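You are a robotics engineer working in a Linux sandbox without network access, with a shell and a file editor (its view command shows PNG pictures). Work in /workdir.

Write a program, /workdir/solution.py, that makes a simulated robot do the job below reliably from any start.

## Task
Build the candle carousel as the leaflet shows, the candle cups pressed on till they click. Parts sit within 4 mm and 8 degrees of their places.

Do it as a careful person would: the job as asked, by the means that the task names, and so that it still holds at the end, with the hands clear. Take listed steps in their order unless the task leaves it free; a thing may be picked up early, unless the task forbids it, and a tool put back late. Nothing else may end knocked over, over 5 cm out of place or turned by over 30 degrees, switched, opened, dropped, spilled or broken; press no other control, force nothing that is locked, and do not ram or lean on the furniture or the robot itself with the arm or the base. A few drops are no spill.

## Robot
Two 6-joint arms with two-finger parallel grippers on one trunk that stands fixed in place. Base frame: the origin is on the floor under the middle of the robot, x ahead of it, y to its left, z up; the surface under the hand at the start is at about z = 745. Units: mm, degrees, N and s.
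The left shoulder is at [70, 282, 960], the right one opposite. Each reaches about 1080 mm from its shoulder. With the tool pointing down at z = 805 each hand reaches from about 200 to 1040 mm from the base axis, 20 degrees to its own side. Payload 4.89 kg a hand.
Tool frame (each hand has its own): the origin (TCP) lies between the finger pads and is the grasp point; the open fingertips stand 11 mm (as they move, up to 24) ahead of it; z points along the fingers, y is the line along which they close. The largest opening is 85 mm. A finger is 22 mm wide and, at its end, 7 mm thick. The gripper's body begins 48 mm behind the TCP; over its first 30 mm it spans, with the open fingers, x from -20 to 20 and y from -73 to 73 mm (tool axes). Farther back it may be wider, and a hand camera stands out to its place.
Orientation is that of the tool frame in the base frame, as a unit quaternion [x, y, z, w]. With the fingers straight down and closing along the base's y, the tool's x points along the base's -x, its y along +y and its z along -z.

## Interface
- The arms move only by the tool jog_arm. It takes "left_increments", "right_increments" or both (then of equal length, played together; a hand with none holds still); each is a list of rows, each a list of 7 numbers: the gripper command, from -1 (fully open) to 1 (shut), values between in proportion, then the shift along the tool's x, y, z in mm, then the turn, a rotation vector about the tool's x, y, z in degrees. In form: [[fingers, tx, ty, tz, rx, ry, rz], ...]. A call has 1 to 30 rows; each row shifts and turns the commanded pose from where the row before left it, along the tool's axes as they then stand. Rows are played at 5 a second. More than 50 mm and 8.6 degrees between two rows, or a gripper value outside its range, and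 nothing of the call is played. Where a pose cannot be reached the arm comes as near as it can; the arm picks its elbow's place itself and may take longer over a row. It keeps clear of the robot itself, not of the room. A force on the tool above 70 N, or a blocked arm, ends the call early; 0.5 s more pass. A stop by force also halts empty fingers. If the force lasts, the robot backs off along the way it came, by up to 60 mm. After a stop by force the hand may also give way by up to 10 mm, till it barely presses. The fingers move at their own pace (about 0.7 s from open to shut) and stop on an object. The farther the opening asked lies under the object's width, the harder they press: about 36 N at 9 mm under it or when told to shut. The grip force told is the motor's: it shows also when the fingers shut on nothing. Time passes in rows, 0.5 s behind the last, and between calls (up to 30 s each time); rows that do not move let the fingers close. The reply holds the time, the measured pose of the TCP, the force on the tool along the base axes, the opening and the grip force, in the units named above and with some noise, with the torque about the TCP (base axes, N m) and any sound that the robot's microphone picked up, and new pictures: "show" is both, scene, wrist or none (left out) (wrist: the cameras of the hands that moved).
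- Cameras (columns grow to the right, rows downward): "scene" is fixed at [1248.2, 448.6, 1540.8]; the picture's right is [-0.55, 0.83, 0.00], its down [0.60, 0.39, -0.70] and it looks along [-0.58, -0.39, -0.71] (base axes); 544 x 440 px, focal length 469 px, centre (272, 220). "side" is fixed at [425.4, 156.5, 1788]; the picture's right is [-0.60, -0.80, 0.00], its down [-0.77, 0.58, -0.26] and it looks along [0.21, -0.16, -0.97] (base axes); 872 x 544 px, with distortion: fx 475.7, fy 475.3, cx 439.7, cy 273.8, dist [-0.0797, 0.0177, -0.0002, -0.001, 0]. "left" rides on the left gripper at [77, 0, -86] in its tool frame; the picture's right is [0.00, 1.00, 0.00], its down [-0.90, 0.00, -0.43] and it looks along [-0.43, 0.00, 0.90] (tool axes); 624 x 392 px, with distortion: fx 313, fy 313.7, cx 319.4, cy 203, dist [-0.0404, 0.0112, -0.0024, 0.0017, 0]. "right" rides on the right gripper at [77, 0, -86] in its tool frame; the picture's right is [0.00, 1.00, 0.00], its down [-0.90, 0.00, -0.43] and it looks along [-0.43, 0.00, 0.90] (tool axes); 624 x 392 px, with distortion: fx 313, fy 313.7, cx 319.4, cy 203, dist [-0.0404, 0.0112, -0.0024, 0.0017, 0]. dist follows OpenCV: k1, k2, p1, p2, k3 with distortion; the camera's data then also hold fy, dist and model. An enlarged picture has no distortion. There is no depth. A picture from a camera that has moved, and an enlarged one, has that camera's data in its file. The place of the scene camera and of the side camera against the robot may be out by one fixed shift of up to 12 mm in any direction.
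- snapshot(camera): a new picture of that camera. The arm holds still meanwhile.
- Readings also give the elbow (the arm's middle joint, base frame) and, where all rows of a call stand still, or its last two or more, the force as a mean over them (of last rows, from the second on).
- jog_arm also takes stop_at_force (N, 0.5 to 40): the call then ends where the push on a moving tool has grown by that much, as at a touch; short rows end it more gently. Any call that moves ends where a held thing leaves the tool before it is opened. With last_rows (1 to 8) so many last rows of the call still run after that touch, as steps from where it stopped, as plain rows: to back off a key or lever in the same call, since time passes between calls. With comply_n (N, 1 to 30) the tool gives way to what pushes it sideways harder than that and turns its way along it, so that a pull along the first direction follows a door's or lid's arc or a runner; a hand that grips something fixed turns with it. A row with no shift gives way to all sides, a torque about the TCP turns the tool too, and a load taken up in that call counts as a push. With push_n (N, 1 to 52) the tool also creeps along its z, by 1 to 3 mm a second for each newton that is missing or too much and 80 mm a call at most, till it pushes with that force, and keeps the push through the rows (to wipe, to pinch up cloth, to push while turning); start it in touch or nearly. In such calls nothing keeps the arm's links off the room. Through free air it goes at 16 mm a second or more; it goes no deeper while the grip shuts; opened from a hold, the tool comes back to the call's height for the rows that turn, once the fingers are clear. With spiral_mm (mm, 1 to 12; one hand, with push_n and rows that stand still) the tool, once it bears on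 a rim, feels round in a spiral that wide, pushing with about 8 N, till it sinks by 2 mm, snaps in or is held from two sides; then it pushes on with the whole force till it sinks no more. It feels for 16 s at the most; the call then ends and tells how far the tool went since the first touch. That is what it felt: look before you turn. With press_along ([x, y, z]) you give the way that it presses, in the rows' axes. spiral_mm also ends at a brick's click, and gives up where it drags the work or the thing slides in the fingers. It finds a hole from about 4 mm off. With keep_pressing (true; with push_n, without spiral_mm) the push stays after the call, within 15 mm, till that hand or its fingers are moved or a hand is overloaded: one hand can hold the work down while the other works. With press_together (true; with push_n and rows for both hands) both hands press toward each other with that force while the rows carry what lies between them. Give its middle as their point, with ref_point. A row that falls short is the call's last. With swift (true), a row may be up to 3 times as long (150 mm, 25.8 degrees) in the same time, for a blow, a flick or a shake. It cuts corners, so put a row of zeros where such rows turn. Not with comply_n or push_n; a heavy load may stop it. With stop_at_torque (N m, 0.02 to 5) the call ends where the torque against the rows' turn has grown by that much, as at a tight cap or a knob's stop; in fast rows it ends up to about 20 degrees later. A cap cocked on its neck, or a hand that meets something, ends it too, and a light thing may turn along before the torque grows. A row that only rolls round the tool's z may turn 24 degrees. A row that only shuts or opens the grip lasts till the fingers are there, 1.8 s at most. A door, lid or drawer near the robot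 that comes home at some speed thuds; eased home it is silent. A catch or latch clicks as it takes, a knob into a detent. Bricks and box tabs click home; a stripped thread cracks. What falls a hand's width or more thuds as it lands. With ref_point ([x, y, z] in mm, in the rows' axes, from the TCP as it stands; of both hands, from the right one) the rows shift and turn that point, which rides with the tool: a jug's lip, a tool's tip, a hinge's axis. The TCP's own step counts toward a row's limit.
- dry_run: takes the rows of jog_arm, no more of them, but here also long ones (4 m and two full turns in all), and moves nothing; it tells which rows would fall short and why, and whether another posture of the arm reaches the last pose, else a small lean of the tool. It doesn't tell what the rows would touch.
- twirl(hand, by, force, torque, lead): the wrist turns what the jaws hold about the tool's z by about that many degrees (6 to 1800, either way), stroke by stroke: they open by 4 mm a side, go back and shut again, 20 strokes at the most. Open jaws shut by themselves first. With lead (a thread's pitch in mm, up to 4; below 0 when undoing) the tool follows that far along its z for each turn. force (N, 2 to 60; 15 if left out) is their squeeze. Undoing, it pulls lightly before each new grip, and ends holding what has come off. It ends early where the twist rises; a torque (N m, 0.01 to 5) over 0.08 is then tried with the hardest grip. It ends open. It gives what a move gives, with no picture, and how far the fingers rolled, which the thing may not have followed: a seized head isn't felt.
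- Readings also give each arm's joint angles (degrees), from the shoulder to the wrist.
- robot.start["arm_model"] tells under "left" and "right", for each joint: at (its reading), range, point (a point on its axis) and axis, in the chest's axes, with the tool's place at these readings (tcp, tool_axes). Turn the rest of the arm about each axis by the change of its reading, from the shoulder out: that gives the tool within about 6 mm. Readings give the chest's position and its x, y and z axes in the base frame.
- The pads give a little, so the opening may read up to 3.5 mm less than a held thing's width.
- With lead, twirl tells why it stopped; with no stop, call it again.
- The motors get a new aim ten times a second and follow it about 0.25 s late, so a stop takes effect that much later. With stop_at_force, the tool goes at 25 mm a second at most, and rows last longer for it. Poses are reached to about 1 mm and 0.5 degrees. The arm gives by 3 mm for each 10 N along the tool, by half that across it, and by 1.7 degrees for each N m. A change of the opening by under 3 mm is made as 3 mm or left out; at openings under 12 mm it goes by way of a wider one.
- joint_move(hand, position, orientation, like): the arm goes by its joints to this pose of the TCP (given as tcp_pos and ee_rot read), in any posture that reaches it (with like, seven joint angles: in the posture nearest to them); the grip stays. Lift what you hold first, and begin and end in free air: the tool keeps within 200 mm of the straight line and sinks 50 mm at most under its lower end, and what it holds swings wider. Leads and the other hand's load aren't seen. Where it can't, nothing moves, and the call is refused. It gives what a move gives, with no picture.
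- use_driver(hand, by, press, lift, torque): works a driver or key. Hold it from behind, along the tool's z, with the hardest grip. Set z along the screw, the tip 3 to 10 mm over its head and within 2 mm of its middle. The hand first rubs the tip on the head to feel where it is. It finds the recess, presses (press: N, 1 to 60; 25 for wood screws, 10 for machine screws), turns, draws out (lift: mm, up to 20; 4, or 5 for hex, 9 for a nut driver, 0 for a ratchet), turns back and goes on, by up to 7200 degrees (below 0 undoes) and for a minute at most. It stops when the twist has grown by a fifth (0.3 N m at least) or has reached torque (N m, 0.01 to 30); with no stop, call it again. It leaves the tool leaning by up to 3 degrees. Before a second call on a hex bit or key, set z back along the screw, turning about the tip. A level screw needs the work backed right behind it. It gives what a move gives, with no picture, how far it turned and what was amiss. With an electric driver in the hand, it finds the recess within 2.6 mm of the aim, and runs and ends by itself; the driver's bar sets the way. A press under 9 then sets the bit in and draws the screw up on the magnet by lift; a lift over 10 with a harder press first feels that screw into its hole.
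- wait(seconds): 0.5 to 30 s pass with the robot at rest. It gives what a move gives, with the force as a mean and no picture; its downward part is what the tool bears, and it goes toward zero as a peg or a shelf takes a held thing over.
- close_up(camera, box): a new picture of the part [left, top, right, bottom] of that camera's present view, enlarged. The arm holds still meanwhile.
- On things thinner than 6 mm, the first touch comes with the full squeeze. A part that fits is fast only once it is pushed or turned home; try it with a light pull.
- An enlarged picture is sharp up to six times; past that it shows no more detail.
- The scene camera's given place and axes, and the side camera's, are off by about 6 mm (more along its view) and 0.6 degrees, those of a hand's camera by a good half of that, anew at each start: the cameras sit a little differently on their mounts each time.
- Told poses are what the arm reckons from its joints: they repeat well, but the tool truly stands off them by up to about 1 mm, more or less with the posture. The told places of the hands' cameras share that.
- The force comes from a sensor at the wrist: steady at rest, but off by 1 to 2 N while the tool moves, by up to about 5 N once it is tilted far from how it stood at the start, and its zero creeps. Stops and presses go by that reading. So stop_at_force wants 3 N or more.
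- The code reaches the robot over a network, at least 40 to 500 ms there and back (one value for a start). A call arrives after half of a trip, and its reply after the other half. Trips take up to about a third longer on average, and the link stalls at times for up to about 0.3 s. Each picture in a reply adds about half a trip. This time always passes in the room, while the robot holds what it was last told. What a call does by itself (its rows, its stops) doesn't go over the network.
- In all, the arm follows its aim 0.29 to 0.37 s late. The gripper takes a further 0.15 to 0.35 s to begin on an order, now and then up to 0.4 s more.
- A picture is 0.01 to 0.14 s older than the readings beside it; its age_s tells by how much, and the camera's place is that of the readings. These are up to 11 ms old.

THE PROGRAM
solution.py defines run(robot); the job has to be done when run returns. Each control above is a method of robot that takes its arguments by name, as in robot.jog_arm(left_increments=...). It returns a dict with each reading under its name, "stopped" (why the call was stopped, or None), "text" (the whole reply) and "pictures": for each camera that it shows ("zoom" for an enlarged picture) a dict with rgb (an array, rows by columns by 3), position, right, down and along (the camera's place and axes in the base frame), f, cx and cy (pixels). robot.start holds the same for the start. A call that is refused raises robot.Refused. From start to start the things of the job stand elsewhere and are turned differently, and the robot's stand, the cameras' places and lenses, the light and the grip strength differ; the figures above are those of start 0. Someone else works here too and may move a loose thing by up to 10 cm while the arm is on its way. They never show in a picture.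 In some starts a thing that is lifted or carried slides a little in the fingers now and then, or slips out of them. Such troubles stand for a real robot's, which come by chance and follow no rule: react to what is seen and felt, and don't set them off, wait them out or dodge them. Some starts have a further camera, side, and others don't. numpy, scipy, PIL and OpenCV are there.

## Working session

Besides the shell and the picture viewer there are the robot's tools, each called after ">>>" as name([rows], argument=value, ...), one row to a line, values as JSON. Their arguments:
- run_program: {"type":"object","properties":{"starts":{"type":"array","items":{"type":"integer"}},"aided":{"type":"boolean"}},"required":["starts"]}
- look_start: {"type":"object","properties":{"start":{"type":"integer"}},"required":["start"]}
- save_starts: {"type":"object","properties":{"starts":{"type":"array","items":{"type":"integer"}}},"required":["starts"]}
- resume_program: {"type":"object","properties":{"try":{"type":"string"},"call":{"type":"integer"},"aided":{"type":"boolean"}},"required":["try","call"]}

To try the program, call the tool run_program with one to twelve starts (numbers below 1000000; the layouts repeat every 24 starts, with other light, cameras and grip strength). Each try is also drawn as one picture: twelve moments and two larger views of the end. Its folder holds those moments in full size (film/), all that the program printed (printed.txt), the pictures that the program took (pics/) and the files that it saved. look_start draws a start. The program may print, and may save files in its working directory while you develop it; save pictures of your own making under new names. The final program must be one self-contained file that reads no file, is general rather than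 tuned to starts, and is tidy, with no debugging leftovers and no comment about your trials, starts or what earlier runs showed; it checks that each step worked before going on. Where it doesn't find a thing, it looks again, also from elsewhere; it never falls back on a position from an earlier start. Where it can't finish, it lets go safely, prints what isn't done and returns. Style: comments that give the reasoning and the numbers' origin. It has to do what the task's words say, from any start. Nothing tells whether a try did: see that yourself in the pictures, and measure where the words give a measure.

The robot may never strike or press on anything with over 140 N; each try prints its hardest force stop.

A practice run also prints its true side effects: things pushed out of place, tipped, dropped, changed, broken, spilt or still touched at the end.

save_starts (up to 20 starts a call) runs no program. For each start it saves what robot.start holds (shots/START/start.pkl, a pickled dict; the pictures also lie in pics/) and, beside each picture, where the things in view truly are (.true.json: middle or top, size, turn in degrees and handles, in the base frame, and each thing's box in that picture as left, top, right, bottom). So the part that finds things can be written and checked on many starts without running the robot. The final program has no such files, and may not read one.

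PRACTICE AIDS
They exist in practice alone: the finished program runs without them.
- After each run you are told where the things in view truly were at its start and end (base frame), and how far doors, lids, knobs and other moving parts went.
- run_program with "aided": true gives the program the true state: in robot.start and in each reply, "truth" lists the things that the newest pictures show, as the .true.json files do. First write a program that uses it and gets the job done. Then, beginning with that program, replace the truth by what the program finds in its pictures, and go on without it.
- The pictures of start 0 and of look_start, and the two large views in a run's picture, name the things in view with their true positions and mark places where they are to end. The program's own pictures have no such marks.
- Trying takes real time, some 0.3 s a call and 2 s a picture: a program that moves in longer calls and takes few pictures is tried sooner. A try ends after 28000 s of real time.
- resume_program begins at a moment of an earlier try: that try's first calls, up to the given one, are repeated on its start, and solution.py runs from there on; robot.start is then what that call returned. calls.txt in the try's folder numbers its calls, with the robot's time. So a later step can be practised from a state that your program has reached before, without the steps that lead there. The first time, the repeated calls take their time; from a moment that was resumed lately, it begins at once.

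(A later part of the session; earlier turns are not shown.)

```bash
cd /workdir && cat src/f_room.py src/e_arm.py
```

```text
# ---------------------------------------------------------------------------------------------
# What is where, and how an arm gets about between it.
# ---------------------------------------------------------------------------------------------

MARGIN = 10.0  # free space round the hand on its travels; it cuts corners a little
TIGHTEST = 1.5  # the least gap on slow moves: places are known to about 1 mm
GROUND_GRACE = 1.5  # A fingertip that brushes the mat upsets nothing, so gaps to the ground count as this much wider.


class Thing:
    """A part or a fixture. A part in the carousel has a parent, and rides with it."""

    def __init__(self, kind, shape, t):
        self.kind, self.shape, self.pose = kind, shape, t
        self.parent = self.seat = None
        self.tries = 0

    @property
    def centre(self):
        return move(self.pose, self.shape.middle)

    def outline(self, margin=0.0):
        """A few points round the thing, for a camera to aim at."""
        points = self.shape.corners[::len(self.shape.corners) // 40 + 1]
        return move(self.pose, points + margin * unit(points - self.shape.middle))

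    def touches(self, other):
        return self.shape.nearest(move(inv(self.pose) @ other.pose, other.shape.points)[None], 2)[0] < 2

    def rides_on(self, other):
        return self.parent is not None and (self.parent is other or self.parent.rides_on(other))


class Room:
    def __init__(self, arms, mat):
        self.arms = arms
        self.parts = []  # the base and the parts that are known, but for one in a hand
        # Until they have been looked at, the leaflet may be anywhere behind the mat, and the 140 mm spindle anywhere.
        self.leaflet = box("white", (160, 600), (-500, 500), (-10, 330), 100).placed(mat)
        self.clutter = 160.0
        self.lay_out(mat)

    def lay_out(self, mat):
        self.mat = mat
        self.fixtures = [Thing("fixture", shape, mat @ t) for shape, t in FIXTURES]
        self.ground = (MAT + TABLE).placed(mat)
        self.walls = WALLS.placed(mat)

    def things(self, *but):
        return [thing for thing in self.fixtures + self.parts if thing not in but]

    def blockers(self, *but):
        return [(thing.shape, thing.pose) for thing in self.things(*but)]

    def set_pose(self, thing, t):
        change = t @ inv(thing.pose)
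        for other in self.parts:
            if other is thing or other.rides_on(thing):
                other.pose = change @ other.pose

    def floor(self, points):
        """The height of the mat or the table under each point."""
        local = move(inv(self.mat), points)
        on_mat = np.all(np.abs(local[..., :2]) <= MAT.high[:2], -1)
        return self.mat[2, 3] - MAT_THICKNESS * ~on_mat

    def elbow_room(self, arm, tools):
        """Quick test of many tool poses: the free space between the arm's links and walls, table and leaflet."""
        q, balls = arm.kin.solve(tools)
        good = arm.kin.usable(q)
        gaps = np.full(len(tools), -99.0)
        gaps[good] = np.min([shape.nearest(balls[good], 2 * BALL) for shape in (self.walls, self.ground, self.leaflet)], 0) - BALL
        return gaps

    def above_clutter(self, tools, opening, held=None):
        """Whether hand and load pass over any loose part, even one that has been moved since it was seen."""
        points = gripper(round(opening)).corners
        if held:
            points = np.vstack([points, move(held[1], held[0].shape.corners)])
        return (points @ tools[:, 2, :3].T + tools[:, 2, 3]).min(0) >= self.mat[2, 3] + self.clutter

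    def gaps(self, arm, tools, opening, held=None, things=None, touching=()):
        """The free space round arm, hand and load at each tool pose, up to 15 mm; -99 if out of reach.

        things: what to keep clear of, if not all. The load may touch the ground and those in `touching`.
        """
        cap = 15.0
        gaps = self.elbow_room(arm, tools)
        good = gaps > -99
        if not good.any():
            return gaps
        tools = tools[good]
        hand = gripper(round(opening))
        outline = move_each(tools, np.vstack([hand.points[::3], hand.corners]))
        balls = arm.kin.solve(tools)[1]
        found = [gaps[good], self.ground.nearest(outline, cap) + GROUND_GRACE]
        found += [shape.nearest(outline, cap) for shape in (self.walls, self.leaflet)]
        if held:
            found.append(self.leaflet.nearest(move_each(tools @ held[1], held[0].shape.corners), cap) + MARGIN / 2)
        for other in self.arms:
            if other is not arm:
                theirs = np.vstack([other.kin.solve(other.at[None])[1][0], move(other.at, hand.corners)])
                mine = np.concatenate([balls, move_each(tools, hand.corners)], 1)
                found.append(norm(mine[:, :, None] - theirs).min((1, 2)) - 2 * BALL - MARGIN)
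        back = inv(tools)
        for thing in self.things() if things is None else things:
            size, centre = thing.shape.radius + cap, thing.centre
            if norm(balls - centre).min() < size + BALL:
                found.append(thing.shape.nearest(move(inv(thing.pose), balls), cap + BALL) - BALL)
            bodies = [(hand, back)]
            if held and thing not in touching:
                bodies.append((held[0].shape, inv(held[1]) @ back))
            for body, frames in bodies:
                near = body.nearest(move_each(frames, centre[None]), size) < size
                if near.any():
                    found.append(np.full(len(tools), cap))
                    found[-1][near] = body.nearest(move_each(frames[near] @ thing.pose, thing.shape.points), cap)
        gaps[good] = np.min(found, 0)
        return gaps

    def shaft(self, arm, tool, way, opening, things, held=None, touching=()):
        """The straight move from a tool pose into free air, and the tightest gap on it (-99 if there is none)."""
        moves = np.r_[0, 3, 6, np.arange(10, 220, 10)][:, None] * way
        tools = np.array([shift(m) @ tool for m in moves])
        high = self.above_clutter(tools, opening, held)
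        tightest = np.inf
        for first, last in ((0, 4), (4, 11), (11, 17), (17, len(moves))):
            for k, gap in enumerate(self.gaps(arm, tools[first:last], opening, held, things, touching), first):
                tightest = min(tightest, gap)
                if tightest < TIGHTEST:
                    return moves[k], -99.0
                if high[k] and gap >= MARGIN and self.gaps(arm, tools[k:k + 1], opening, held, touching)[0] >= MARGIN:
                    return moves[k], tightest
        return moves[-1], -99.0

    def free_leg(self, arm, a, b, opening):
        """Rows for a straight move through free air, or None. Near an end that is low or tight, the way may be so too."""
        path = np.array([a, *arm.kin.glide(a, b)])
        low = ~self.above_clutter(path, opening, arm.held)
        if np.any(low & (norm(path[:, :2, 3] - a[:2, 3]) > 30) & (norm(path[:, :2, 3] - b[:2, 3]) > 30)):
            return None
        for measure in (lambda: self.elbow_room(arm, path), lambda: self.gaps(arm, path, opening, arm.held)):
            gaps = measure()
            rising, sinking = (np.cumprod(g < MARGIN - 1).astype(bool) & (g >= max(g[0], -20) - 1) for g in (gaps, gaps[::-1]))
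            if not np.all(((gaps >= MARGIN - 1) | rising | sinking[::-1])[2:]):
                return None
        return thinned(a, list(path[1:]))

    def route(self, arm, goal, opening):
        """Rows that take the tool through free air to the goal, as directly as may be; None if there is no way.

        A detour has a corner near each end: higher up, drawn toward the shoulder, or farther from the walls.
        """
        def detours(t):
            back = unit((arm.kin.shoulder - t[:3, 3]) * [1, 1, 0])
            inward = -self.mat[:3, 1] * np.sign(move(inv(self.mat), t[:3, 3])[1])
            lifts = max(arm.aim[2, 3], goal[2, 3]) - t[2, 3] + np.array([0, 30, 70, 120, 180, 260])
            moves = np.array(corners([0, *lifts], (0, 60, 200), (0, 60, 140))) @ [Z, back, inward]
            vias = np.array([shift(m) @ t for m in np.unique(moves, axis=0)])
            vias = vias[self.above_clutter(vias, opening, arm.held) & (self.elbow_room(arm, vias) > MARGIN)]
            return vias[self.gaps(arm, vias, opening, arm.held) >= MARGIN]

        if self.gaps(arm, goal[None], opening, arm.held)[0] < 0:
            return None
        direct = self.free_leg(arm, arm.aim, goal, opening)
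        if direct:
            return direct
        firsts, lasts = detours(arm.aim), detours(goal)
        a, b = firsts[:, None, :3, 3], lasts[None, :, :3, 3]
        lengths = norm(a - arm.aim[:3, 3]) + norm(b - a) + norm(goal[:3, 3] - b)
        first_leg = functools.lru_cache(None)(lambda i: self.free_leg(arm, arm.aim, firsts[i], opening))
        last_leg = functools.lru_cache(None)(lambda k: self.free_leg(arm, lasts[k], goal, opening))
        for _ in range(150):
            if not np.isfinite(lengths).any():
                break
            i, k = np.unravel_index(lengths.argmin(), lengths.shape)
            if not first_leg(i):
                lengths[i] = np.inf
            elif not last_leg(k):
                lengths[:, k] = np.inf
            elif middle := self.free_leg(arm, firsts[i], lasts[k], opening):
                return first_leg(i) + middle + last_leg(k)
            else:  # Ways close to a blocked one are likely to be blocked too.
                lengths += 50 * (norm(a - a[i]) < 50) + 50 * (norm(b - b[:, k]) < 50)
                lengths[i, k] = np.inf
        return None

    def outlooks(self, arm, points, turns, count, opening, but=(), distances=(150, 190, 240, 300, 380)):
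        """Up to `count` tool poses from which the hand camera sees these points well, from different sides.

        turns: the tool's orientations to choose from, the favourite first.
        but: the things that the points belong to.
        """
        centre = (points.min(0) + points.max(0)) / 2
        lens, camera = arm.lens, CAMERA @ arm.mount
        rays = unit(corners(np.linspace(-0.6, 0.6, 5), np.linspace(-0.45, 0.45, 5), [1]))
        spots = move(camera, np.concatenate([d * rays for d in distances]))
        tools = np.array([pose(r[:3, :3], centre - r[:3, :3] @ spot) for r in turns for spot in spots])
        merit = -np.repeat(np.minimum(np.arange(len(turns)), 1) * 0.5, len(spots))
        good = self.above_clutter(tools, opening, arm.held) & (self.elbow_room(arm, tools) > MARGIN)
        tools, merit = tools[good], merit[good]
        if not len(tools):
            return []
        local = move_each(inv(tools), points).reshape(-1, 3)
        q = move(inv(camera), local)
        seen = np.all(np.abs(q[:, :2]) < q[:, 2:] * np.array(lens["rgb"].shape[1::-1]) * 0.46 / lens["f"], 1)
        for shape, t in [(fingers(round(opening)), np.eye(4))] + ([(arm.held[0].shape, arm.held[1])] if arm.held else []):
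            seen[seen] = ~shape.hides(move(inv(t), local[seen]), move(inv(t), camera[:3, 3]), 2)
        eyes = (tools @ camera)[:, :3, 3]
        seen = seen.reshape(len(tools), -1)
        merit += 2 * seen.mean(1) - norm(eyes - centre) / 400
        merit[seen.mean(1) < 0.4] = -np.inf
        chosen, checked, blockers = [], np.zeros(len(tools), bool), self.blockers(*but)
        while len(chosen) < count and np.isfinite(merit).any():
            apart = np.min([np.full(len(eyes), 35.0)] + [angle_between(eyes - centre, eyes[k] - centre) for k in chosen], 0)
            merit[apart < 10] = -np.inf
            order = [k for k in np.argsort(-merit - apart / 35) if np.isfinite(merit[k])]
            if order and checked[order[0]]:
                chosen.append(order[0])
                continue
            some = [k for k in order if not checked[k]][:8]  # The slow tests are run on the best few alone.
            checked[some] = True
            for k, gap in zip(some, self.gaps(arm, tools[some], opening, arm.held)):
                merit[k] -= np.inf if gap < MARGIN else 2 * np.mean(seen[k] & hidden(points, eyes[k], blockers))
        return [tools[k] for k in chosen]


# ---------------------------------------------------------------------------------------------
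# One arm with its gripper and camera.
# ---------------------------------------------------------------------------------------------

BALL = 45.0  # the radius of the balls that stand for the arm's links


class Kinematics:
    """One arm's joint angles for tool poses, in closed form, from the robot's own arm model.

    The arm swings about an upright axis; shoulder, elbow and first wrist joint work in one
    upright plane; the last two wrist axes cross in the wrist's centre. Only the posture that the
    arm starts in (elbow up, wrist not flipped) is used.
    """

    def __init__(self, model, chest):
        joints = [0, 1, 3, 4, 5, 6]
        self.at = np.array(model["at"])[joints]
        self.limits = np.array(model["range"])[joints]
        p = move(chest, np.array(model["point"])[joints])
        a = np.array(model["axis"])[joints] @ chest[:3, :3].T
        tool = chest @ pose(np.array(model["tool_axes"]).T, model["tcp"])
        wrist = p[5] + np.dot(p[4] - p[5], a[5]) * a[5]
        self.shoulder = np.array([p[0, 0], p[0, 1], p[1, 2]])
        self.hand = norm(tool[:3, 3] - wrist)
        self.aside = np.dot(wrist - p[0], a[1])
        self.upper = norm(np.cross(p[2] - p[1], a[1]))
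        self.fore = norm(np.cross(p[3] - p[2], a[1]))
        self.link = abs(np.dot(wrist - p[3], a[4]))
        self.signs = np.array([np.sign(a[0, 2]), 1, 1, 1, np.sign(np.dot(a[4], np.cross(a[1], Z))),
                               -np.sign(np.dot(a[5], tool[:3, 2]))])
        self.zero = np.zeros(6)
        self.zero = self.at - self.solve(tool[None])[0][0]

    def solve(self, tools):
        """Joint angles (nan where out of reach) and the centres of balls that cover forearm and wrist."""
        z, x = tools[:, :3, 2], tools[:, :3, 0]
        wrist = tools[:, :3, 3] - self.hand * z
        v = wrist - self.shoulder
        v[norm(v[:, :2]) < 260] = np.nan  # Nearer than this, the arm has to swing too fast to follow.
        with np.errstate(invalid="ignore"):
            azimuth = heading(v) - np.degrees(np.arcsin(self.aside / norm(v[:, :2])))
            out, side = ring(1, azimuth), ring(1, azimuth + 90)
            link = unit(np.cross(z, side))
            joint = wrist - self.link * link
            r, h = np.sum((joint - self.shoulder) * out, 1), joint[:, 2] - self.shoulder[2]
            bend = np.arccos((r * r + h * h - self.upper ** 2 - self.fore ** 2) / (2 * self.upper * self.fore))
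        lean = np.arctan2(r, h) - np.arctan2(self.fore * np.sin(bend), self.upper + self.fore * np.cos(bend))
        pitch = np.arctan2(link[:, 2], np.sum(link * out, 1))
        yaw = np.arcsin(np.clip(np.sum(z * side, 1), -1, 1))
        roll = np.arctan2(np.sum(np.cross(link, x) * z, 1), -np.sum(link * x, 1))
        q = np.column_stack([azimuth, np.degrees([lean, bend, lean + bend + pitch, yaw, roll]).T])
        q = q * self.signs + self.zero
        q[:, 5] = wrap(q[:, 5])
        # The forearm runs beside the wrist; the wrist's motor housing stands out to 187 mm on that side.
        outer = -np.sign(self.aside) * side
        elbow = self.shoulder + self.upper * (np.sin(lean)[:, None] * out + np.cos(lean)[:, None] * Z) + 8 * outer
        housing = joint + (187 - BALL) * outer
        balls = [elbow + k * (housing - elbow) for k in np.linspace(0, 1, 7)]
        balls += [joint + 70 * outer, joint - 15 * link, wrist - 50 * link, wrist - 15 * z, wrist + 40 * z]
        return q, np.stack(balls, 1)

    def usable(self, q):
        """Inside the joints' ranges, with the elbow not quite stretched and the wrist not folded."""
        with np.errstate(invalid="ignore"):
            return (np.all((q > self.limits[:, 0] + 3) & (q < self.limits[:, 1] - 3), 1) & (q[:, 2] > 12)
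                    & (q[:, 3] > 5) & (np.abs(q[:, 4] - 90) < 72))

    def glide(self, a, b):
        """A straight move in small steps, without a. The last joint turns evenly, so it stays in its range."""
        first, last = self.solve(np.array([a, b]))[0][:, 5]
        turning = abs(last - first) + angle_between(a[:3, 2], b[:3, 2])
        run = b[:3, 3] - a[:3, 3]
        count = int(np.ceil(max(norm(run) / 13, np.nan_to_num(turning) / 3.5, 1)))
        parts = np.arange(1, count + 1) / count
        path = np.array([pose((swing(a[:3, 2], a[:3, 2] + k * (b[:3, 2] - a[:3, 2])) @ a)[:3, :3], a[:3, 3] + k * run)
                         for k in parts])
        rolls = self.signs[5] * (self.solve(path)[0][:, 5] - first - parts * (last - first))
        return [t @ turn(Z, roll) for t, roll in zip(path, np.nan_to_num(rolls))]


DOWN = pose(np.diag([-1.0, 1.0, -1.0]))  # fingers down, the camera on the robot's side
# The hand camera in the tool's frame, as the robot's description gives it.
CAMERA = pose(np.column_stack([Y, np.cross(unit([-0.431, 0, 0.902]), Y), unit([-0.431, 0, 0.902])]), [77, 0, -86])


def between(a, b, step=40.0, angle=8.0):
    """The poses of a straight, evenly turning move from a to b, without a."""
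    spin = rotvec(b[:3, :3] @ a[:3, :3].T)
    run = b[:3, 3] - a[:3, 3]
    n = int(max(1, np.ceil(norm(run) / step), np.ceil(np.degrees(norm(spin)) / angle)))
    return [pose(cv2.Rodrigues(spin * k / n)[0] @ a[:3, :3], a[:3, 3] + run * k / n) for k in range(1, n + 1)]


def thinned(start, path):
    """As few of a path's poses as keep each row within 45 mm and 8.3 degrees (the robot allows 50 and 8.6)."""
    rows = [start]
    for here, ahead in zip(path, path[1:]):
        step = offset(ahead, rows[-1])
        if norm(step[:3]) > 45 or np.degrees(norm(step[3:])) > 8.3:
            rows += between(rows[-1], here, 45, 8.3)
    return rows[1:] + between(rows[-1], path[-1], 45, 8.3)


def leaning(azimuth, tilt, yaw):
    """The tool pointing down, turned by `yaw` and then tipped by `tilt` toward a compass direction."""
    return turn(ring(1, azimuth - 90), tilt) @ turn(Z, yaw) @ DOWN


def zoom_box(camera, lens, points, margin=1.15):
    """The part of a camera's picture that holds these points; at least a sixth, which is still sharp."""
    q = move(inv(camera), points)
    uv = [lens["cx"], lens["cy"]] + lens["f"] * q[:, :2] / np.maximum(q[:, 2:], 1)
    size = np.array(lens["rgb"].shape[1::-1], float)
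    low, high = np.clip(uv.min(0), 0, size), np.clip(uv.max(0), 0, size)
    half = size / 2 * np.clip(np.max(margin * (high - low) / size), 1 / 6, 1)
    middle = np.clip((low + high) / 2, half, size - half)
    return [int(round(v)) for v in (*(middle - half), *(middle + half))]


class Setback(Exception):
    """Something went otherwise than planned. near: where a part may have gone astray."""

    def __init__(self, text, near=None):
        super().__init__(text)
        self.near = near


class Arm:
    def __init__(self, robot, name):
        self.robot, self.name = robot, name
        start = robot.start
        chest = pose(np.array(start["chest axes"]).T, start["chest position"])
        self.kin = Kinematics(start["arm_model"][name], chest)
        self.lens = start["pictures"][name]
        self.mount = np.eye(4)  # how the camera truly sits, against how it is told to
        self.bias = np.zeros(3)  # added to this arm's told places, so that both arms agree on where things are
        self.tint = np.zeros(3)
        self.read(start)
        self.aim, self.doubt = self.at, np.ones(2)
        self.asked = self.opening
        self.held = None  # the thing in the fingers, and its pose in the tool's frame
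        self.grasp = None  # the grasp that it was taken with
        self.way_out = None  # while the hand is in among things: the pose in free air that it can go straight to

    def read(self, reply):
        def value(key):
            return np.array(reply[f"{self.name}_{key}"], float)
        self.at = pose(Rotation.from_quat(value("ee_rot")).as_matrix(), value("tcp_pos") + self.bias)
        self.force = value("force")
        self.opening = float(value("grip_width"))
        self.stopped = reply.get("stopped")
        self.text = reply.get("text", "")

    def jog(self, path, opening=None, **options):
        """Plays a list of tool poses, one to a row. Tells whether the tool got to the end."""
        if opening is not None:
            self.asked = opening
        grip = float(np.clip(1 - self.asked / 42.5, -1, 1))
        for first in range(0, len(path), 30):
            poses = [self.aim, *path[first:first + 30]]
            steps = [inv(a) @ b for a, b in zip(poses, poses[1:])]
            rows = [[grip, *s[:3, 3].tolist(), *np.degrees(rotvec(s)).tolist()] for s in steps]
            self.read(self.robot.jog_arm(**{f"{self.name}_increments": rows}, **options))
            self.track(poses[0], poses[-1])
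            # The pads give by up to 3.5 mm, so a smaller opening than that means empty fingers.
            if self.held and ("left the tool" in self.text or self.opening < self.grasp.width - 3.7):
                lost, self.held = self.held[0], None
                raise Setback(f"a {lost.kind} has slipped out of the fingers", self.at[:3, 3])
            if self.stopped or norm(offset(self.at, poses[-1])[:3]) > 8:
                return False
        return True

    def track(self, begun, sent):
        """Keeps the pose that the robot is commanded to, from which the next rows count.

        The arm settles up to 0.5 mm and 0.25 degrees off that pose, so each reading is only
        averaged in. After a touch the robot keeps to the rows' line; after any other stop it starts
        anew from the measured pose.
        """
        run = sent[:3, 3] - begun[:3, 3]
        if self.stopped and "row's line" in self.text:
            sent = shift(np.dot(self.at[:3, 3] - sent[:3, 3], unit(run)) * unit(run)) @ sent
        elif self.stopped or "out of reach" in self.text:
            self.aim, self.doubt = self.at, np.array([0.3, 0.3])
            return
        # Variances in units of a reading's own. A doubt about the axes grows into one about the place.
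        self.doubt += [0.05 + self.doubt[1] * (norm(run) / 100) ** 2, 0.02]
        gain = self.doubt / (self.doubt + 1)
        self.aim, self.doubt = nudged(sent, offset(self.at, sent) * np.repeat(gain, 3), sent[:3, 3]), gain

    def go(self, goal, step=40.0, **options):
        return self.jog(between(self.aim, goal, step), **options)

    def creep(self, goal, force=8.0, step=5.0):
        """A slow move that ends at a touch. Tells whether the tool got to the goal."""
        return self.go(goal, step, stop_at_force=force)

    def withdraw(self):
        """Leaves a tight place the way that was found to be free."""
        goal, self.way_out = self.way_out, None
        if goal is not None and not (self.creep(goal, 15) or self.creep(goal, 25)):
            self.way_out = goal
            raise Setback("the hand is caught on its way out")

    def grip(self, opening):
        """Opens or shuts the fingers and waits for them."""
        self.jog([self.aim] * 3, opening)

    def camera(self, tool):
        return tool @ CAMERA @ self.mount

    def look(self, points=None):
        """A picture of these points, or of all that the camera sees."""
        width, height = self.lens["rgb"].shape[1::-1]
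        area = [0, 0, width, height] if points is None else zoom_box(self.camera(self.at), self.lens, points)
        picture = self.robot.close_up(camera=self.name, box=area)["pictures"]["zoom"]
        view = View({**picture, "position": picture["position"] + self.bias}, self.mount)
        view.tool = view.told @ inv(CAMERA)  # told with more digits than the tool's own reading
        view.tint = self.tint
        view.blockers = [(fingers(round(self.opening)), view.tool)]
        if self.held:
            view.blockers.append((self.held[0].shape, view.tool @ self.held[1]))
        return view
```

```bash
cd /workdir && cat src/h_find.py src/g_layout.py
```

```text
# ---------------------------------------------------------------------------------------------
# Finding loose parts: colour proposes, edges decide.
# ---------------------------------------------------------------------------------------------

# Each paint's tones less the mat's, and their spread over light and shade, as measured on the parts.
# Taking off the mat's tones takes off the camera's brightness and colour cast.
PAINTS = {"teal": ((0, 0, 0), (0.35, 0.04, 0.04)),
          "white": ((0.58, 0.295, 0.012), (0.28, 0.03, 0.032)),
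          "beige": ((0.55, 0.34, -0.075), (0.4, 0.035, 0.03)),
          "brass": ((-0.05, 0.43, -0.65), (0.6, 0.2, 0.19)),
          "brown": ((-0.05, 0.5, -0.125), (0.3, 0.055, 0.06)),
          "wood": ((-0.05, 0.44, -0.22), (0.45, 0.075, 0.05)),
          "green": ((-0.32, -0.085, -0.205), (0.25, 0.05, 0.04)),
          "red": ((-0.4, 1.1, 0), (0.4, 0.24, 0.06))}  # Steel mirrors the mat and has no colour to go by.
TELLING_PAINT = {"cup": "brass", "spindle": "brass", "turntable": "white", "tree": "green", "candle": "red",
                 "hub": "brown", "vane": "beige", "finial": "brass"}

# The ways in which each part comes to rest. A vane looks nearly the same upside down, which is told apart
# from close by; it lies on its blade, leans on something, or stands on the end of its block.
ON_END = turn(Y, -90)
RESTS = {kind: [turn(Y, tilt) for tilt in tilts] for kind, tilts in
         {"cup": (0, 30, -30, 97, -97, 180), "spindle": (0, 92.7), "turntable": (0,), "tree": (0, 95, -95),
          "candle": (0, 90, -90), "hub": (0,), "finial": (0, 92, -92)}.items()}
RESTS["vane"] = [turn(Y, 8) @ turn(X, -27), turn(X, 33), turn(Y, -11) @ turn(X, 90), ON_END]


def mat_tint(views, mat, blockers):
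    """The mat's tones in the pictures of one camera."""
    points = move(mat, MAT.skin[MAT.skin[:, 5] > 0.9, :3])
    return np.median(np.vstack([sample(tones(view.rgb), view.project(points[view.sees(points, blockers)]))
                                for view in views]), 0)


class Evidence:
    """For one view: how much more each pixel looks like a paint than like what is known to be there."""

    def __init__(self, view, room, known):
        self.view = view
        self.tones = tones(cv2.pyrDown(view.rgb)) - view.tint.astype(np.float32)
        rows, columns = (np.arange(0, n, 2) for n in self.tones.shape[:2])
        uv = 2.0 * np.stack(np.meshgrid(columns, rows), -1).reshape(-1, 2) + 1
        floor = view.at_height(uv, room.mat[2, 3] - MAT_THICKNESS)

        def mask(inside):
            """Enlarged to the size of the tones, and grown a little, as no outline is exact."""
            grown = cv2.dilate(inside.reshape(len(rows), -1).astype(np.uint8), np.ones((3, 3)))
            return np.kron(grown, np.ones((2, 2), np.float32))[:len(self.tones), :self.tones.shape[1]]

        local = move(inv(room.mat), floor)
        on_mat = hidden(floor, view.eye, [(MAT, room.mat)])
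        beyond = np.any((local < TABLE.low) | (local > TABLE.high), 1, where=[True, True, False]) | (view.rays(uv)[:, 2] > 0)
        self.counts = 1 - mask(hidden(floor, view.eye, [*view.blockers, (room.leaflet, np.eye(4))]))
        self.backdrop = np.maximum.reduce([self.likeness("teal") * mask(on_mat), self.likeness("white") * mask(~on_mat),
                                           0.3 + 0.4 * mask(beyond)])
        for shape, t in known:
            covered = hidden(floor, view.eye, [(shape, t)])
            if covered.any():
                own = self.likeness(*set(shape.paint))
                self.backdrop = np.maximum(self.backdrop, own * mask(covered))

    def likeness(self, *paints):
        """From 0 to 1, how much each pixel looks like one of these paints."""
        misses = [np.square((self.tones - mean) / spread) @ np.ones(3, np.float32)
                  for mean, spread in np.float32([PAINTS[paint] for paint in paints if paint in PAINTS])]
        return 1 / (1 + (np.min(misses, 0) / 6) ** 2)

    @functools.lru_cache(24)
    def chart(self, paints):
        return cv2.merge([(self.likeness(*paints) - self.backdrop) * self.counts, self.counts])

    def at(self, paints, points):
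        """The evidence at these points, from -1 to 1, and 1 where the view can tell at all."""
        return sample(self.chart(paints), self.view.project(points) / 2)


FLIP = shift(15 * Z) @ turn(X, 180)


def right_side_up(t, views, blockers):
    """A vane's pose, or the one that has it upside down if close views agree better with that."""
    shape = SHAPES["vane"]
    views = [view for view in views if view.scale(t[:3, 3]) > 3]
    if not views:
        return t
    poses = [fit(shape, guess, views, belief(1, 2), 1.2, blockers) for guess in (t, t @ FLIP)]
    return max(poses, key=lambda t: support(shape, t, views, blockers, 0.25) + 0.01 * t[2, 2])


class Sighting:
    """A part at a pose, with the share of its edges and of its colour that the views confirm."""

    def __init__(self, kind, t, edges, colour):
        self.kind, self.pose, self.edges, self.colour = kind, t, edges, colour
        self.centre = move(t, SHAPES[kind].middle)
        self.score = edges + 0.5 * colour

    def __bool__(self):
        return bool(self.edges > 0.45 and self.score > 0.65)


def overlap(shape, t, other, other_pose, slack):
    """Whether half of one shape lies inside the other, or within `slack` mm of it."""
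    if norm(move(t, shape.middle) - move(other_pose, other.middle)) > shape.radius + other.radius:
        return False
    return any(np.mean(a.distance(move(frame, b.skin[:, :3])) < slack) > 0.5
               for a, b, frame in ((shape, other, inv(t) @ other_pose), (other, shape, inv(other_pose) @ t)))


@functools.lru_cache(None)
def coloured_skin(shape):
    """Some 130 of a shape's skin points that have a colour, and its paints."""
    skin = shape.skin[np.isin(shape.paint, list(PAINTS))]
    return np.random.default_rng(0).permutation(skin)[:130], tuple(sorted(set(shape.paint)))


class Finder:
    """Looks through some views for parts; the things in `but` are not taken as known."""

    def __init__(self, room, views, but=()):
        known = room.blockers(*but)
        self.room, self.views, self.known = room, views, known
        self.evidence = functools.lru_cache(None)(lambda view: Evidence(view, room, known))
        self.random = np.random.default_rng(1)

    def best_views(self, point):
        near = point + np.array(corners((-12, 12), (-12, 12), (-6, 6)))
        merits = [view.sees(near).mean() ** 2 * view.scale(point) for view in self.views]
        return [self.views[k] for k in np.argsort(merits)[::-1][:4] if merits[k] > 0]

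    def colour(self, shape, poses, views):
        """For each pose: the evidence for the shape's paints, summed over its picture, and its mean."""
        skin, paints = coloured_skin(shape)
        points = move_each(poses, skin[:, :3]).astype(np.float32)
        total = np.zeros((len(poses), 2))
        for view in views:
            toward = np.einsum("ij,ijk->ik", unit(view.eye - points[:, 0]), poses[:, :3, :3])
            total += (np.maximum(toward @ skin[:, 3:].T, 0)[:, None] @ self.evidence(view).at(paints, points))[:, 0]
        return total[:, 0], total[:, 0] / np.maximum(total[:, 1], 3)

    def judge(self, kind, t, views=None):
        shape = SHAPES[kind]
        views = self.best_views(move(t, shape.middle)) if views is None else views
        return Sighting(kind, t, support(shape, t, views, self.known), self.colour(shape, t[None], views)[1][0])

    def seeds(self, paint, low, high):
        """Places where the views agree on a paint, the clearest first, in a box of the mat's frame."""
        xs, ys = np.arange(low[0], high[0], 3.0), np.arange(low[1], high[1], 3.0)
        # Parts lie on the table, the mat, a stand or the base, or on a disc of the carousel.
        discs = [part.pose[:3, 3] for part in self.room.parts if part.parent and part.kind in PEG_PERIOD]
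        heights = [-2, 7, 16, 26] + [disc[2] - self.room.mat[2, 3] + 13 for disc in discs]
        points = move(self.room.mat, np.stack(np.meshgrid(xs, ys, heights, indexing="ij"), -1))
        borne = points[..., 2] > self.room.floor(points)
        for k, disc in enumerate(discs, 4):
            borne[:, :, k] = norm(points[:, :, k] - disc) < 90
        total = sum((self.evidence(view).at((paint,), points) for view in self.views), np.zeros((*borne.shape, 2)))
        # Another part's paint in front of the place gives -0.3, and is not to count against it.
        layers = (total[..., 0] + 0.3 * total[..., 1]) / np.maximum(total[..., 1], 1.6) * borne
        layers = cv2.GaussianBlur(layers.astype(np.float32), (0, 0), 1.2).reshape(layers.shape)
        strength, points = layers.ravel(), points.reshape(-1, 3)
        order = np.flatnonzero(strength > 0.36)
        order = order[np.argsort(-strength[order])]
        while len(order):
            yield points[order[0]]
            order = order[norm((points[order] - points[order[0]]) * [1, 1, 0.3]) > 14]

    def guess(self, kind, rest, seed, views):
        """The pose near one way of resting that covers the most colour round a seed, by trial and selection."""
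        shape, random = SHAPES[kind], self.random
        own = shape.skin[shape.paint == TELLING_PAINT[kind], :3]
        # Round parts are listed lying both ways, so half a turn covers them.
        count, span, firm = (700, 2 * np.pi, 0.04) if kind == "vane" else (250, np.pi, 0.2)
        poses = np.tile(rest, (count, 1, 1))
        poses[:, :3, :3] = Rotation.from_euler("z", random.uniform(0, span, (count, 1))).as_matrix() @ rest[:3, :3]
        poses[:, :3, 3] = seed - np.einsum("ijk,ik->ij", poses[:, :3, :3], own[random.integers(len(own), size=count)])
        for size in shape.radius / 40 * np.array([5, 4, 3, 0, 0, 0, 0]) + [1.5, 1.2, 1, 1.5, 1, 0.7, 0]:
            feet = move_each(poses, shape.corners[::len(shape.corners) // 60 + 1])
            gap = (feet[..., 2] - self.room.floor(feet)).min(1)
            poses[:, 2, 3] -= np.minimum(gap, 0)
            askew = angle_between(poses[:, 2, :3], rest[2, :3])
            merit = self.colour(shape, poses, views)[0]
            merit -= np.abs(merit) * (firm * (askew / 25) ** 2 + 0.002 * np.clip(gap, 0, 20))
            poses = poses[np.tile(np.argsort(-merit)[:6], 25)]
            steps = random.normal(size=(len(poses), 6)) * size * np.r_[1, 1, 0.7, np.array([1, 1, 1.5]) / max(shape.radius, 25)]
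            steps[:6] = 0
            middles = move_each(poses, shape.middle[None])[:, 0]
            poses[:, :3, :3] = Rotation.from_rotvec(steps[:, 3:]).as_matrix() @ poses[:, :3, :3]
            poses[:, :3, 3] = middles + steps[:, :3] - poses[:, :3, :3] @ shape.middle
        return poses[0]

    def refine(self, kind, t, views, reach=3.0):
        """A pose fitted to the edges. The pegs of a disc are tried all round first."""
        shape = SHAPES[kind]
        if kind == "spindle" and reach > 2:  # Its colour gives only the place of its collar.
            collar = move(t, COLLAR_TOP * Z)
            turns = [turn(Z, a) @ RESTS[kind][1] for a in np.arange(0, 360, 2.5)] if t[2, 2] < 0.7 else [np.eye(4)]
            t = max((shift(collar) @ r @ shift(-COLLAR_TOP * Z) for r in turns), key=lambda t: support(shape, t, views[:2], slack=2))
        t = fit(shape, t, views, belief(3, 8), reach, self.known)
        if kind in PEG_PERIOD:
            turns = [t @ turn(Z, a) for a in np.arange(0, PEG_PERIOD[kind], 3)]
            t = max(turns, key=lambda t: support(shape, t, views, self.known, 1.0))
            t = fit(shape, t, views, belief(2, 3), 1.5, self.known)
        if kind == "vane" and reach > 2:
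            t = right_side_up(t, views, self.known)
        return self.judge(kind, t, views)

    def explain(self, kinds, seed):
        """Sightings of these kinds at a seed."""
        views = self.best_views(seed)
        guesses = [(kind, self.guess(kind, rest, seed, views)) for kind in kinds for rest in RESTS[kind]]
        covers = [self.colour(SHAPES[kind], t[None], views)[1][0] for kind, t in guesses]
        return [self.refine(kind, t, views) for (kind, t), cover in zip(guesses, covers) if cover > max(0.2, 0.6 * max(covers))]

    def find(self, wanted, low, high):
        """The best sightings in a box of the mat's frame; `wanted` tells how many of each kind at most."""
        seen = []
        for paint in sorted({TELLING_PAINT[kind] for kind in wanted}):
            # Cup and finial are both brass, so either is tried against the other.
            kinds = [kind for kind in KIT if TELLING_PAINT[kind] == paint and (kind in wanted or kind != "spindle")]
            fresh = (seed for seed in self.seeds(paint, low, high) if not any(
                s.edges > 0.6 and SHAPES[s.kind].distance(move(inv(s.pose), seed[None]))[0] < 9 for s in seen))
            for seed in itertools.islice(fresh, 4 + 3 * sum(wanted.get(kind, 0) for kind in kinds)):
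                seen += filter(None, self.explain(kinds, seed))
        chosen = []
        for s in sorted(seen, key=lambda s: -s.score):
            taken = [(*other, 1) for other in self.known] + [(SHAPES[c.kind], c.pose, 5) for c in chosen]
            if (sum(c.kind == s.kind for c in chosen) < wanted.get(s.kind, 0)
                    and not any(overlap(SHAPES[s.kind], s.pose, *other) for other in taken)):
                chosen.append(s)
        return chosen


# ---------------------------------------------------------------------------------------------
# Finding the mat and the leaflet, and how a hand camera truly sits.
# ---------------------------------------------------------------------------------------------

def whole_view(picture):
    """A view from a camera's whole picture, with the lens distortion taken out."""
    if picture.get("dist") is None:
        return View(picture)
    lens, plain = (np.array([[picture["f"], 0, picture["cx"]], [0, fy, picture["cy"]], [0, 0, 1]])
                   for fy in (picture.get("fy", picture["f"]), picture["f"]))
    return View({**picture, "rgb": cv2.undistort(picture["rgb"], lens, np.array(picture["dist"]), None, plain)})


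def find_mat(views):
    """The mat's pose to about 10 mm, or None: a teal oblong with the base near its middle, in a plan of the room."""
    cell, height = 8.0, TABLE_HEIGHT + MAT_THICKNESS
    plan = np.array(corners(np.arange(-300, 1600, cell), np.arange(-1300, 1300, cell), [height]))
    teal = np.zeros(len(plan), bool)
    for view in views:
        light, red, blue = sample(tones(cv2.blur(view.rgb, (3, 3))), view.project(plan)).T
        teal |= view.sees(plan) & (red < -0.12) & (np.abs(blue) < -0.45 * red) & (light < 5.05)
    plan = plan.reshape(len(np.unique(plan[:, 0])), -1, 3)
    steps = np.arange(-62, 63) * cell
    best, found = 0.25 * np.prod(2 * MAT.high[:2] / cell), None
    for yaw in np.arange(-90, 90, 1.5):
        local = move(turn(Z, -yaw), corners(steps, steps, [0]))
        outside = np.max(np.abs(local[:, :2]) - MAT.high[:2], 1)
        wanted = np.where((outside < 0) & (norm(local - BASE_ON_MAT[:3, 3]) > BASE.high[0]), 1.0, -1.0) * (outside < 40)
        score = cv2.filter2D(teal.reshape(plan.shape[:2]).astype(np.float32), -1, wanted.reshape(len(steps), -1),
                             borderType=cv2.BORDER_CONSTANT)
        if score.max() > best:
            best, found = score.max(), shift(plan.reshape(-1, 3)[score.argmax()]) @ turn(Z, yaw)
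    return found


def fit_mount(base, doubt, views):
    """How a hand camera sits on its mount, and where the base is, from views of the base.

    The base stands still while the hand turns about it, so only the true mount agrees with all views.
    doubt: how many mm the base's given height may be out.
    """
    guess, prior, mount = base, belief((15, 15, doubt), (0.1, 0.1, 5)), np.eye(4)
    for view in views:
        view.camera = view.told
    for reach in (18, 14, 10, 7, 5, 5, 3, 3, 2, 2, 1.2, 1.2, 0.7, 0.7, 0.5):
        info, pull = np.zeros((12, 12)), np.zeros(12)
        info[:6, :6], info[6:, 6:] = prior, belief(4, 0.5)
        pull[:6], pull[6:] = prior @ offset(guess, base), info[6:, 6:] @ offset(np.eye(4), mount)
        for view in views:
            pivot, rot = base[:3, 3], view.camera[:3, :3]
            h, g = edge_terms(*visible_edges(BASE, base, view), base, view, reach, pivot)
            # Moving the camera looks the same as moving the base the other way.
            effect = np.block([[rot, -skew(pivot - view.eye) @ rot], [np.zeros((3, 3)), rot]])
            rows = np.hstack([np.eye(6), -effect])
            info, pull = info + rows.T @ h @ rows, pull + rows.T @ g
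        step = np.linalg.solve(info, pull)
        base = nudged(base, step[:6], base[:3, 3])
        mount = mount @ nudged(np.eye(4), step[6:], np.zeros(3))
        for view in views:
            view.camera = view.told @ mount
    return mount, base


def stereo_points(a, b):
    """Where the features that two views share lie in space."""
    sift = cv2.SIFT_create(contrastThreshold=0.02)
    (spots_a, looks_a), (spots_b, looks_b) = (sift.detectAndCompute(cv2.cvtColor(v.rgb, cv2.COLOR_RGB2GRAY), None)
                                              for v in (a, b))
    if min(len(spots_a), len(spots_b)) < 2:
        return np.zeros((0, 3))
    pairs = np.array([(spots_a[m.queryIdx].pt, spots_b[m.trainIdx].pt)
                      for m, second in cv2.BFMatcher().knnMatch(looks_a, looks_b, k=2)
                      if m.distance < 0.8 * second.distance]).reshape(-1, 2, 2)
    u, v = a.rays(pairs[:, 0]), b.rays(pairs[:, 1])
    square = np.cross(u, v)
    depth = np.sum(np.cross(b.eye - a.eye, v) * square, 1) / np.maximum(norm(square) ** 2, 1e-9)
    meet = np.abs(unit(square) @ (b.eye - a.eye)) < 1.5
    return (a.eye + depth[:, None] * u)[meet & (depth > 0)]


def find_leaflet(views, mat):
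    """The room that the leaflet and its easel take up, or None. Its print gives points on its plane."""
    points = move(inv(mat), np.vstack([np.zeros((0, 3))] + [stereo_points(*two) for two in itertools.combinations(views, 2)]))
    points = points[np.all((points > [140, -450, 15]) & (points < [550, 450, 300]), 1)]
    if len(points) < 60:
        return None
    a, b, c = points[np.random.default_rng(0).integers(len(points), size=(3, 200))]
    normals = unit(np.cross(b - a, c - a))
    flat = (np.abs(normals @ points.T - np.sum(normals * a, 1, keepdims=True)) < 3) & (np.abs(normals[:, 2:] - 0.5) < 0.3)
    points = points[flat[flat.sum(1).argmax()]]
    if len(points) < 50:
        return None
    middle = points.mean(0)
    normal = np.linalg.svd(points - middle, full_matrices=False)[2][2]
    side = unit(np.cross(Z, normal))
    up = np.cross(normal, side) * np.sign(np.cross(normal, side)[2])
    foot = middle - up * (middle[2] + MAT_THICKNESS) / up[2]
    # The sheet is 420 mm wide and reaches 305 mm up the slope; the print ends 10 mm short of its sides.
    first, last = np.percentile((points - foot) @ side, [0.5, 99.5])
    ends = (min(last + 10 - 420, first - 10), max(first - 10 + 420, last + 10))
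    section = [0 * Z, 305 * up, 200 * unit(up * [1, 1, 0])]
    return hull("white", [foot + end * side + p for end in ends for p in section], 50).placed(mat)
```

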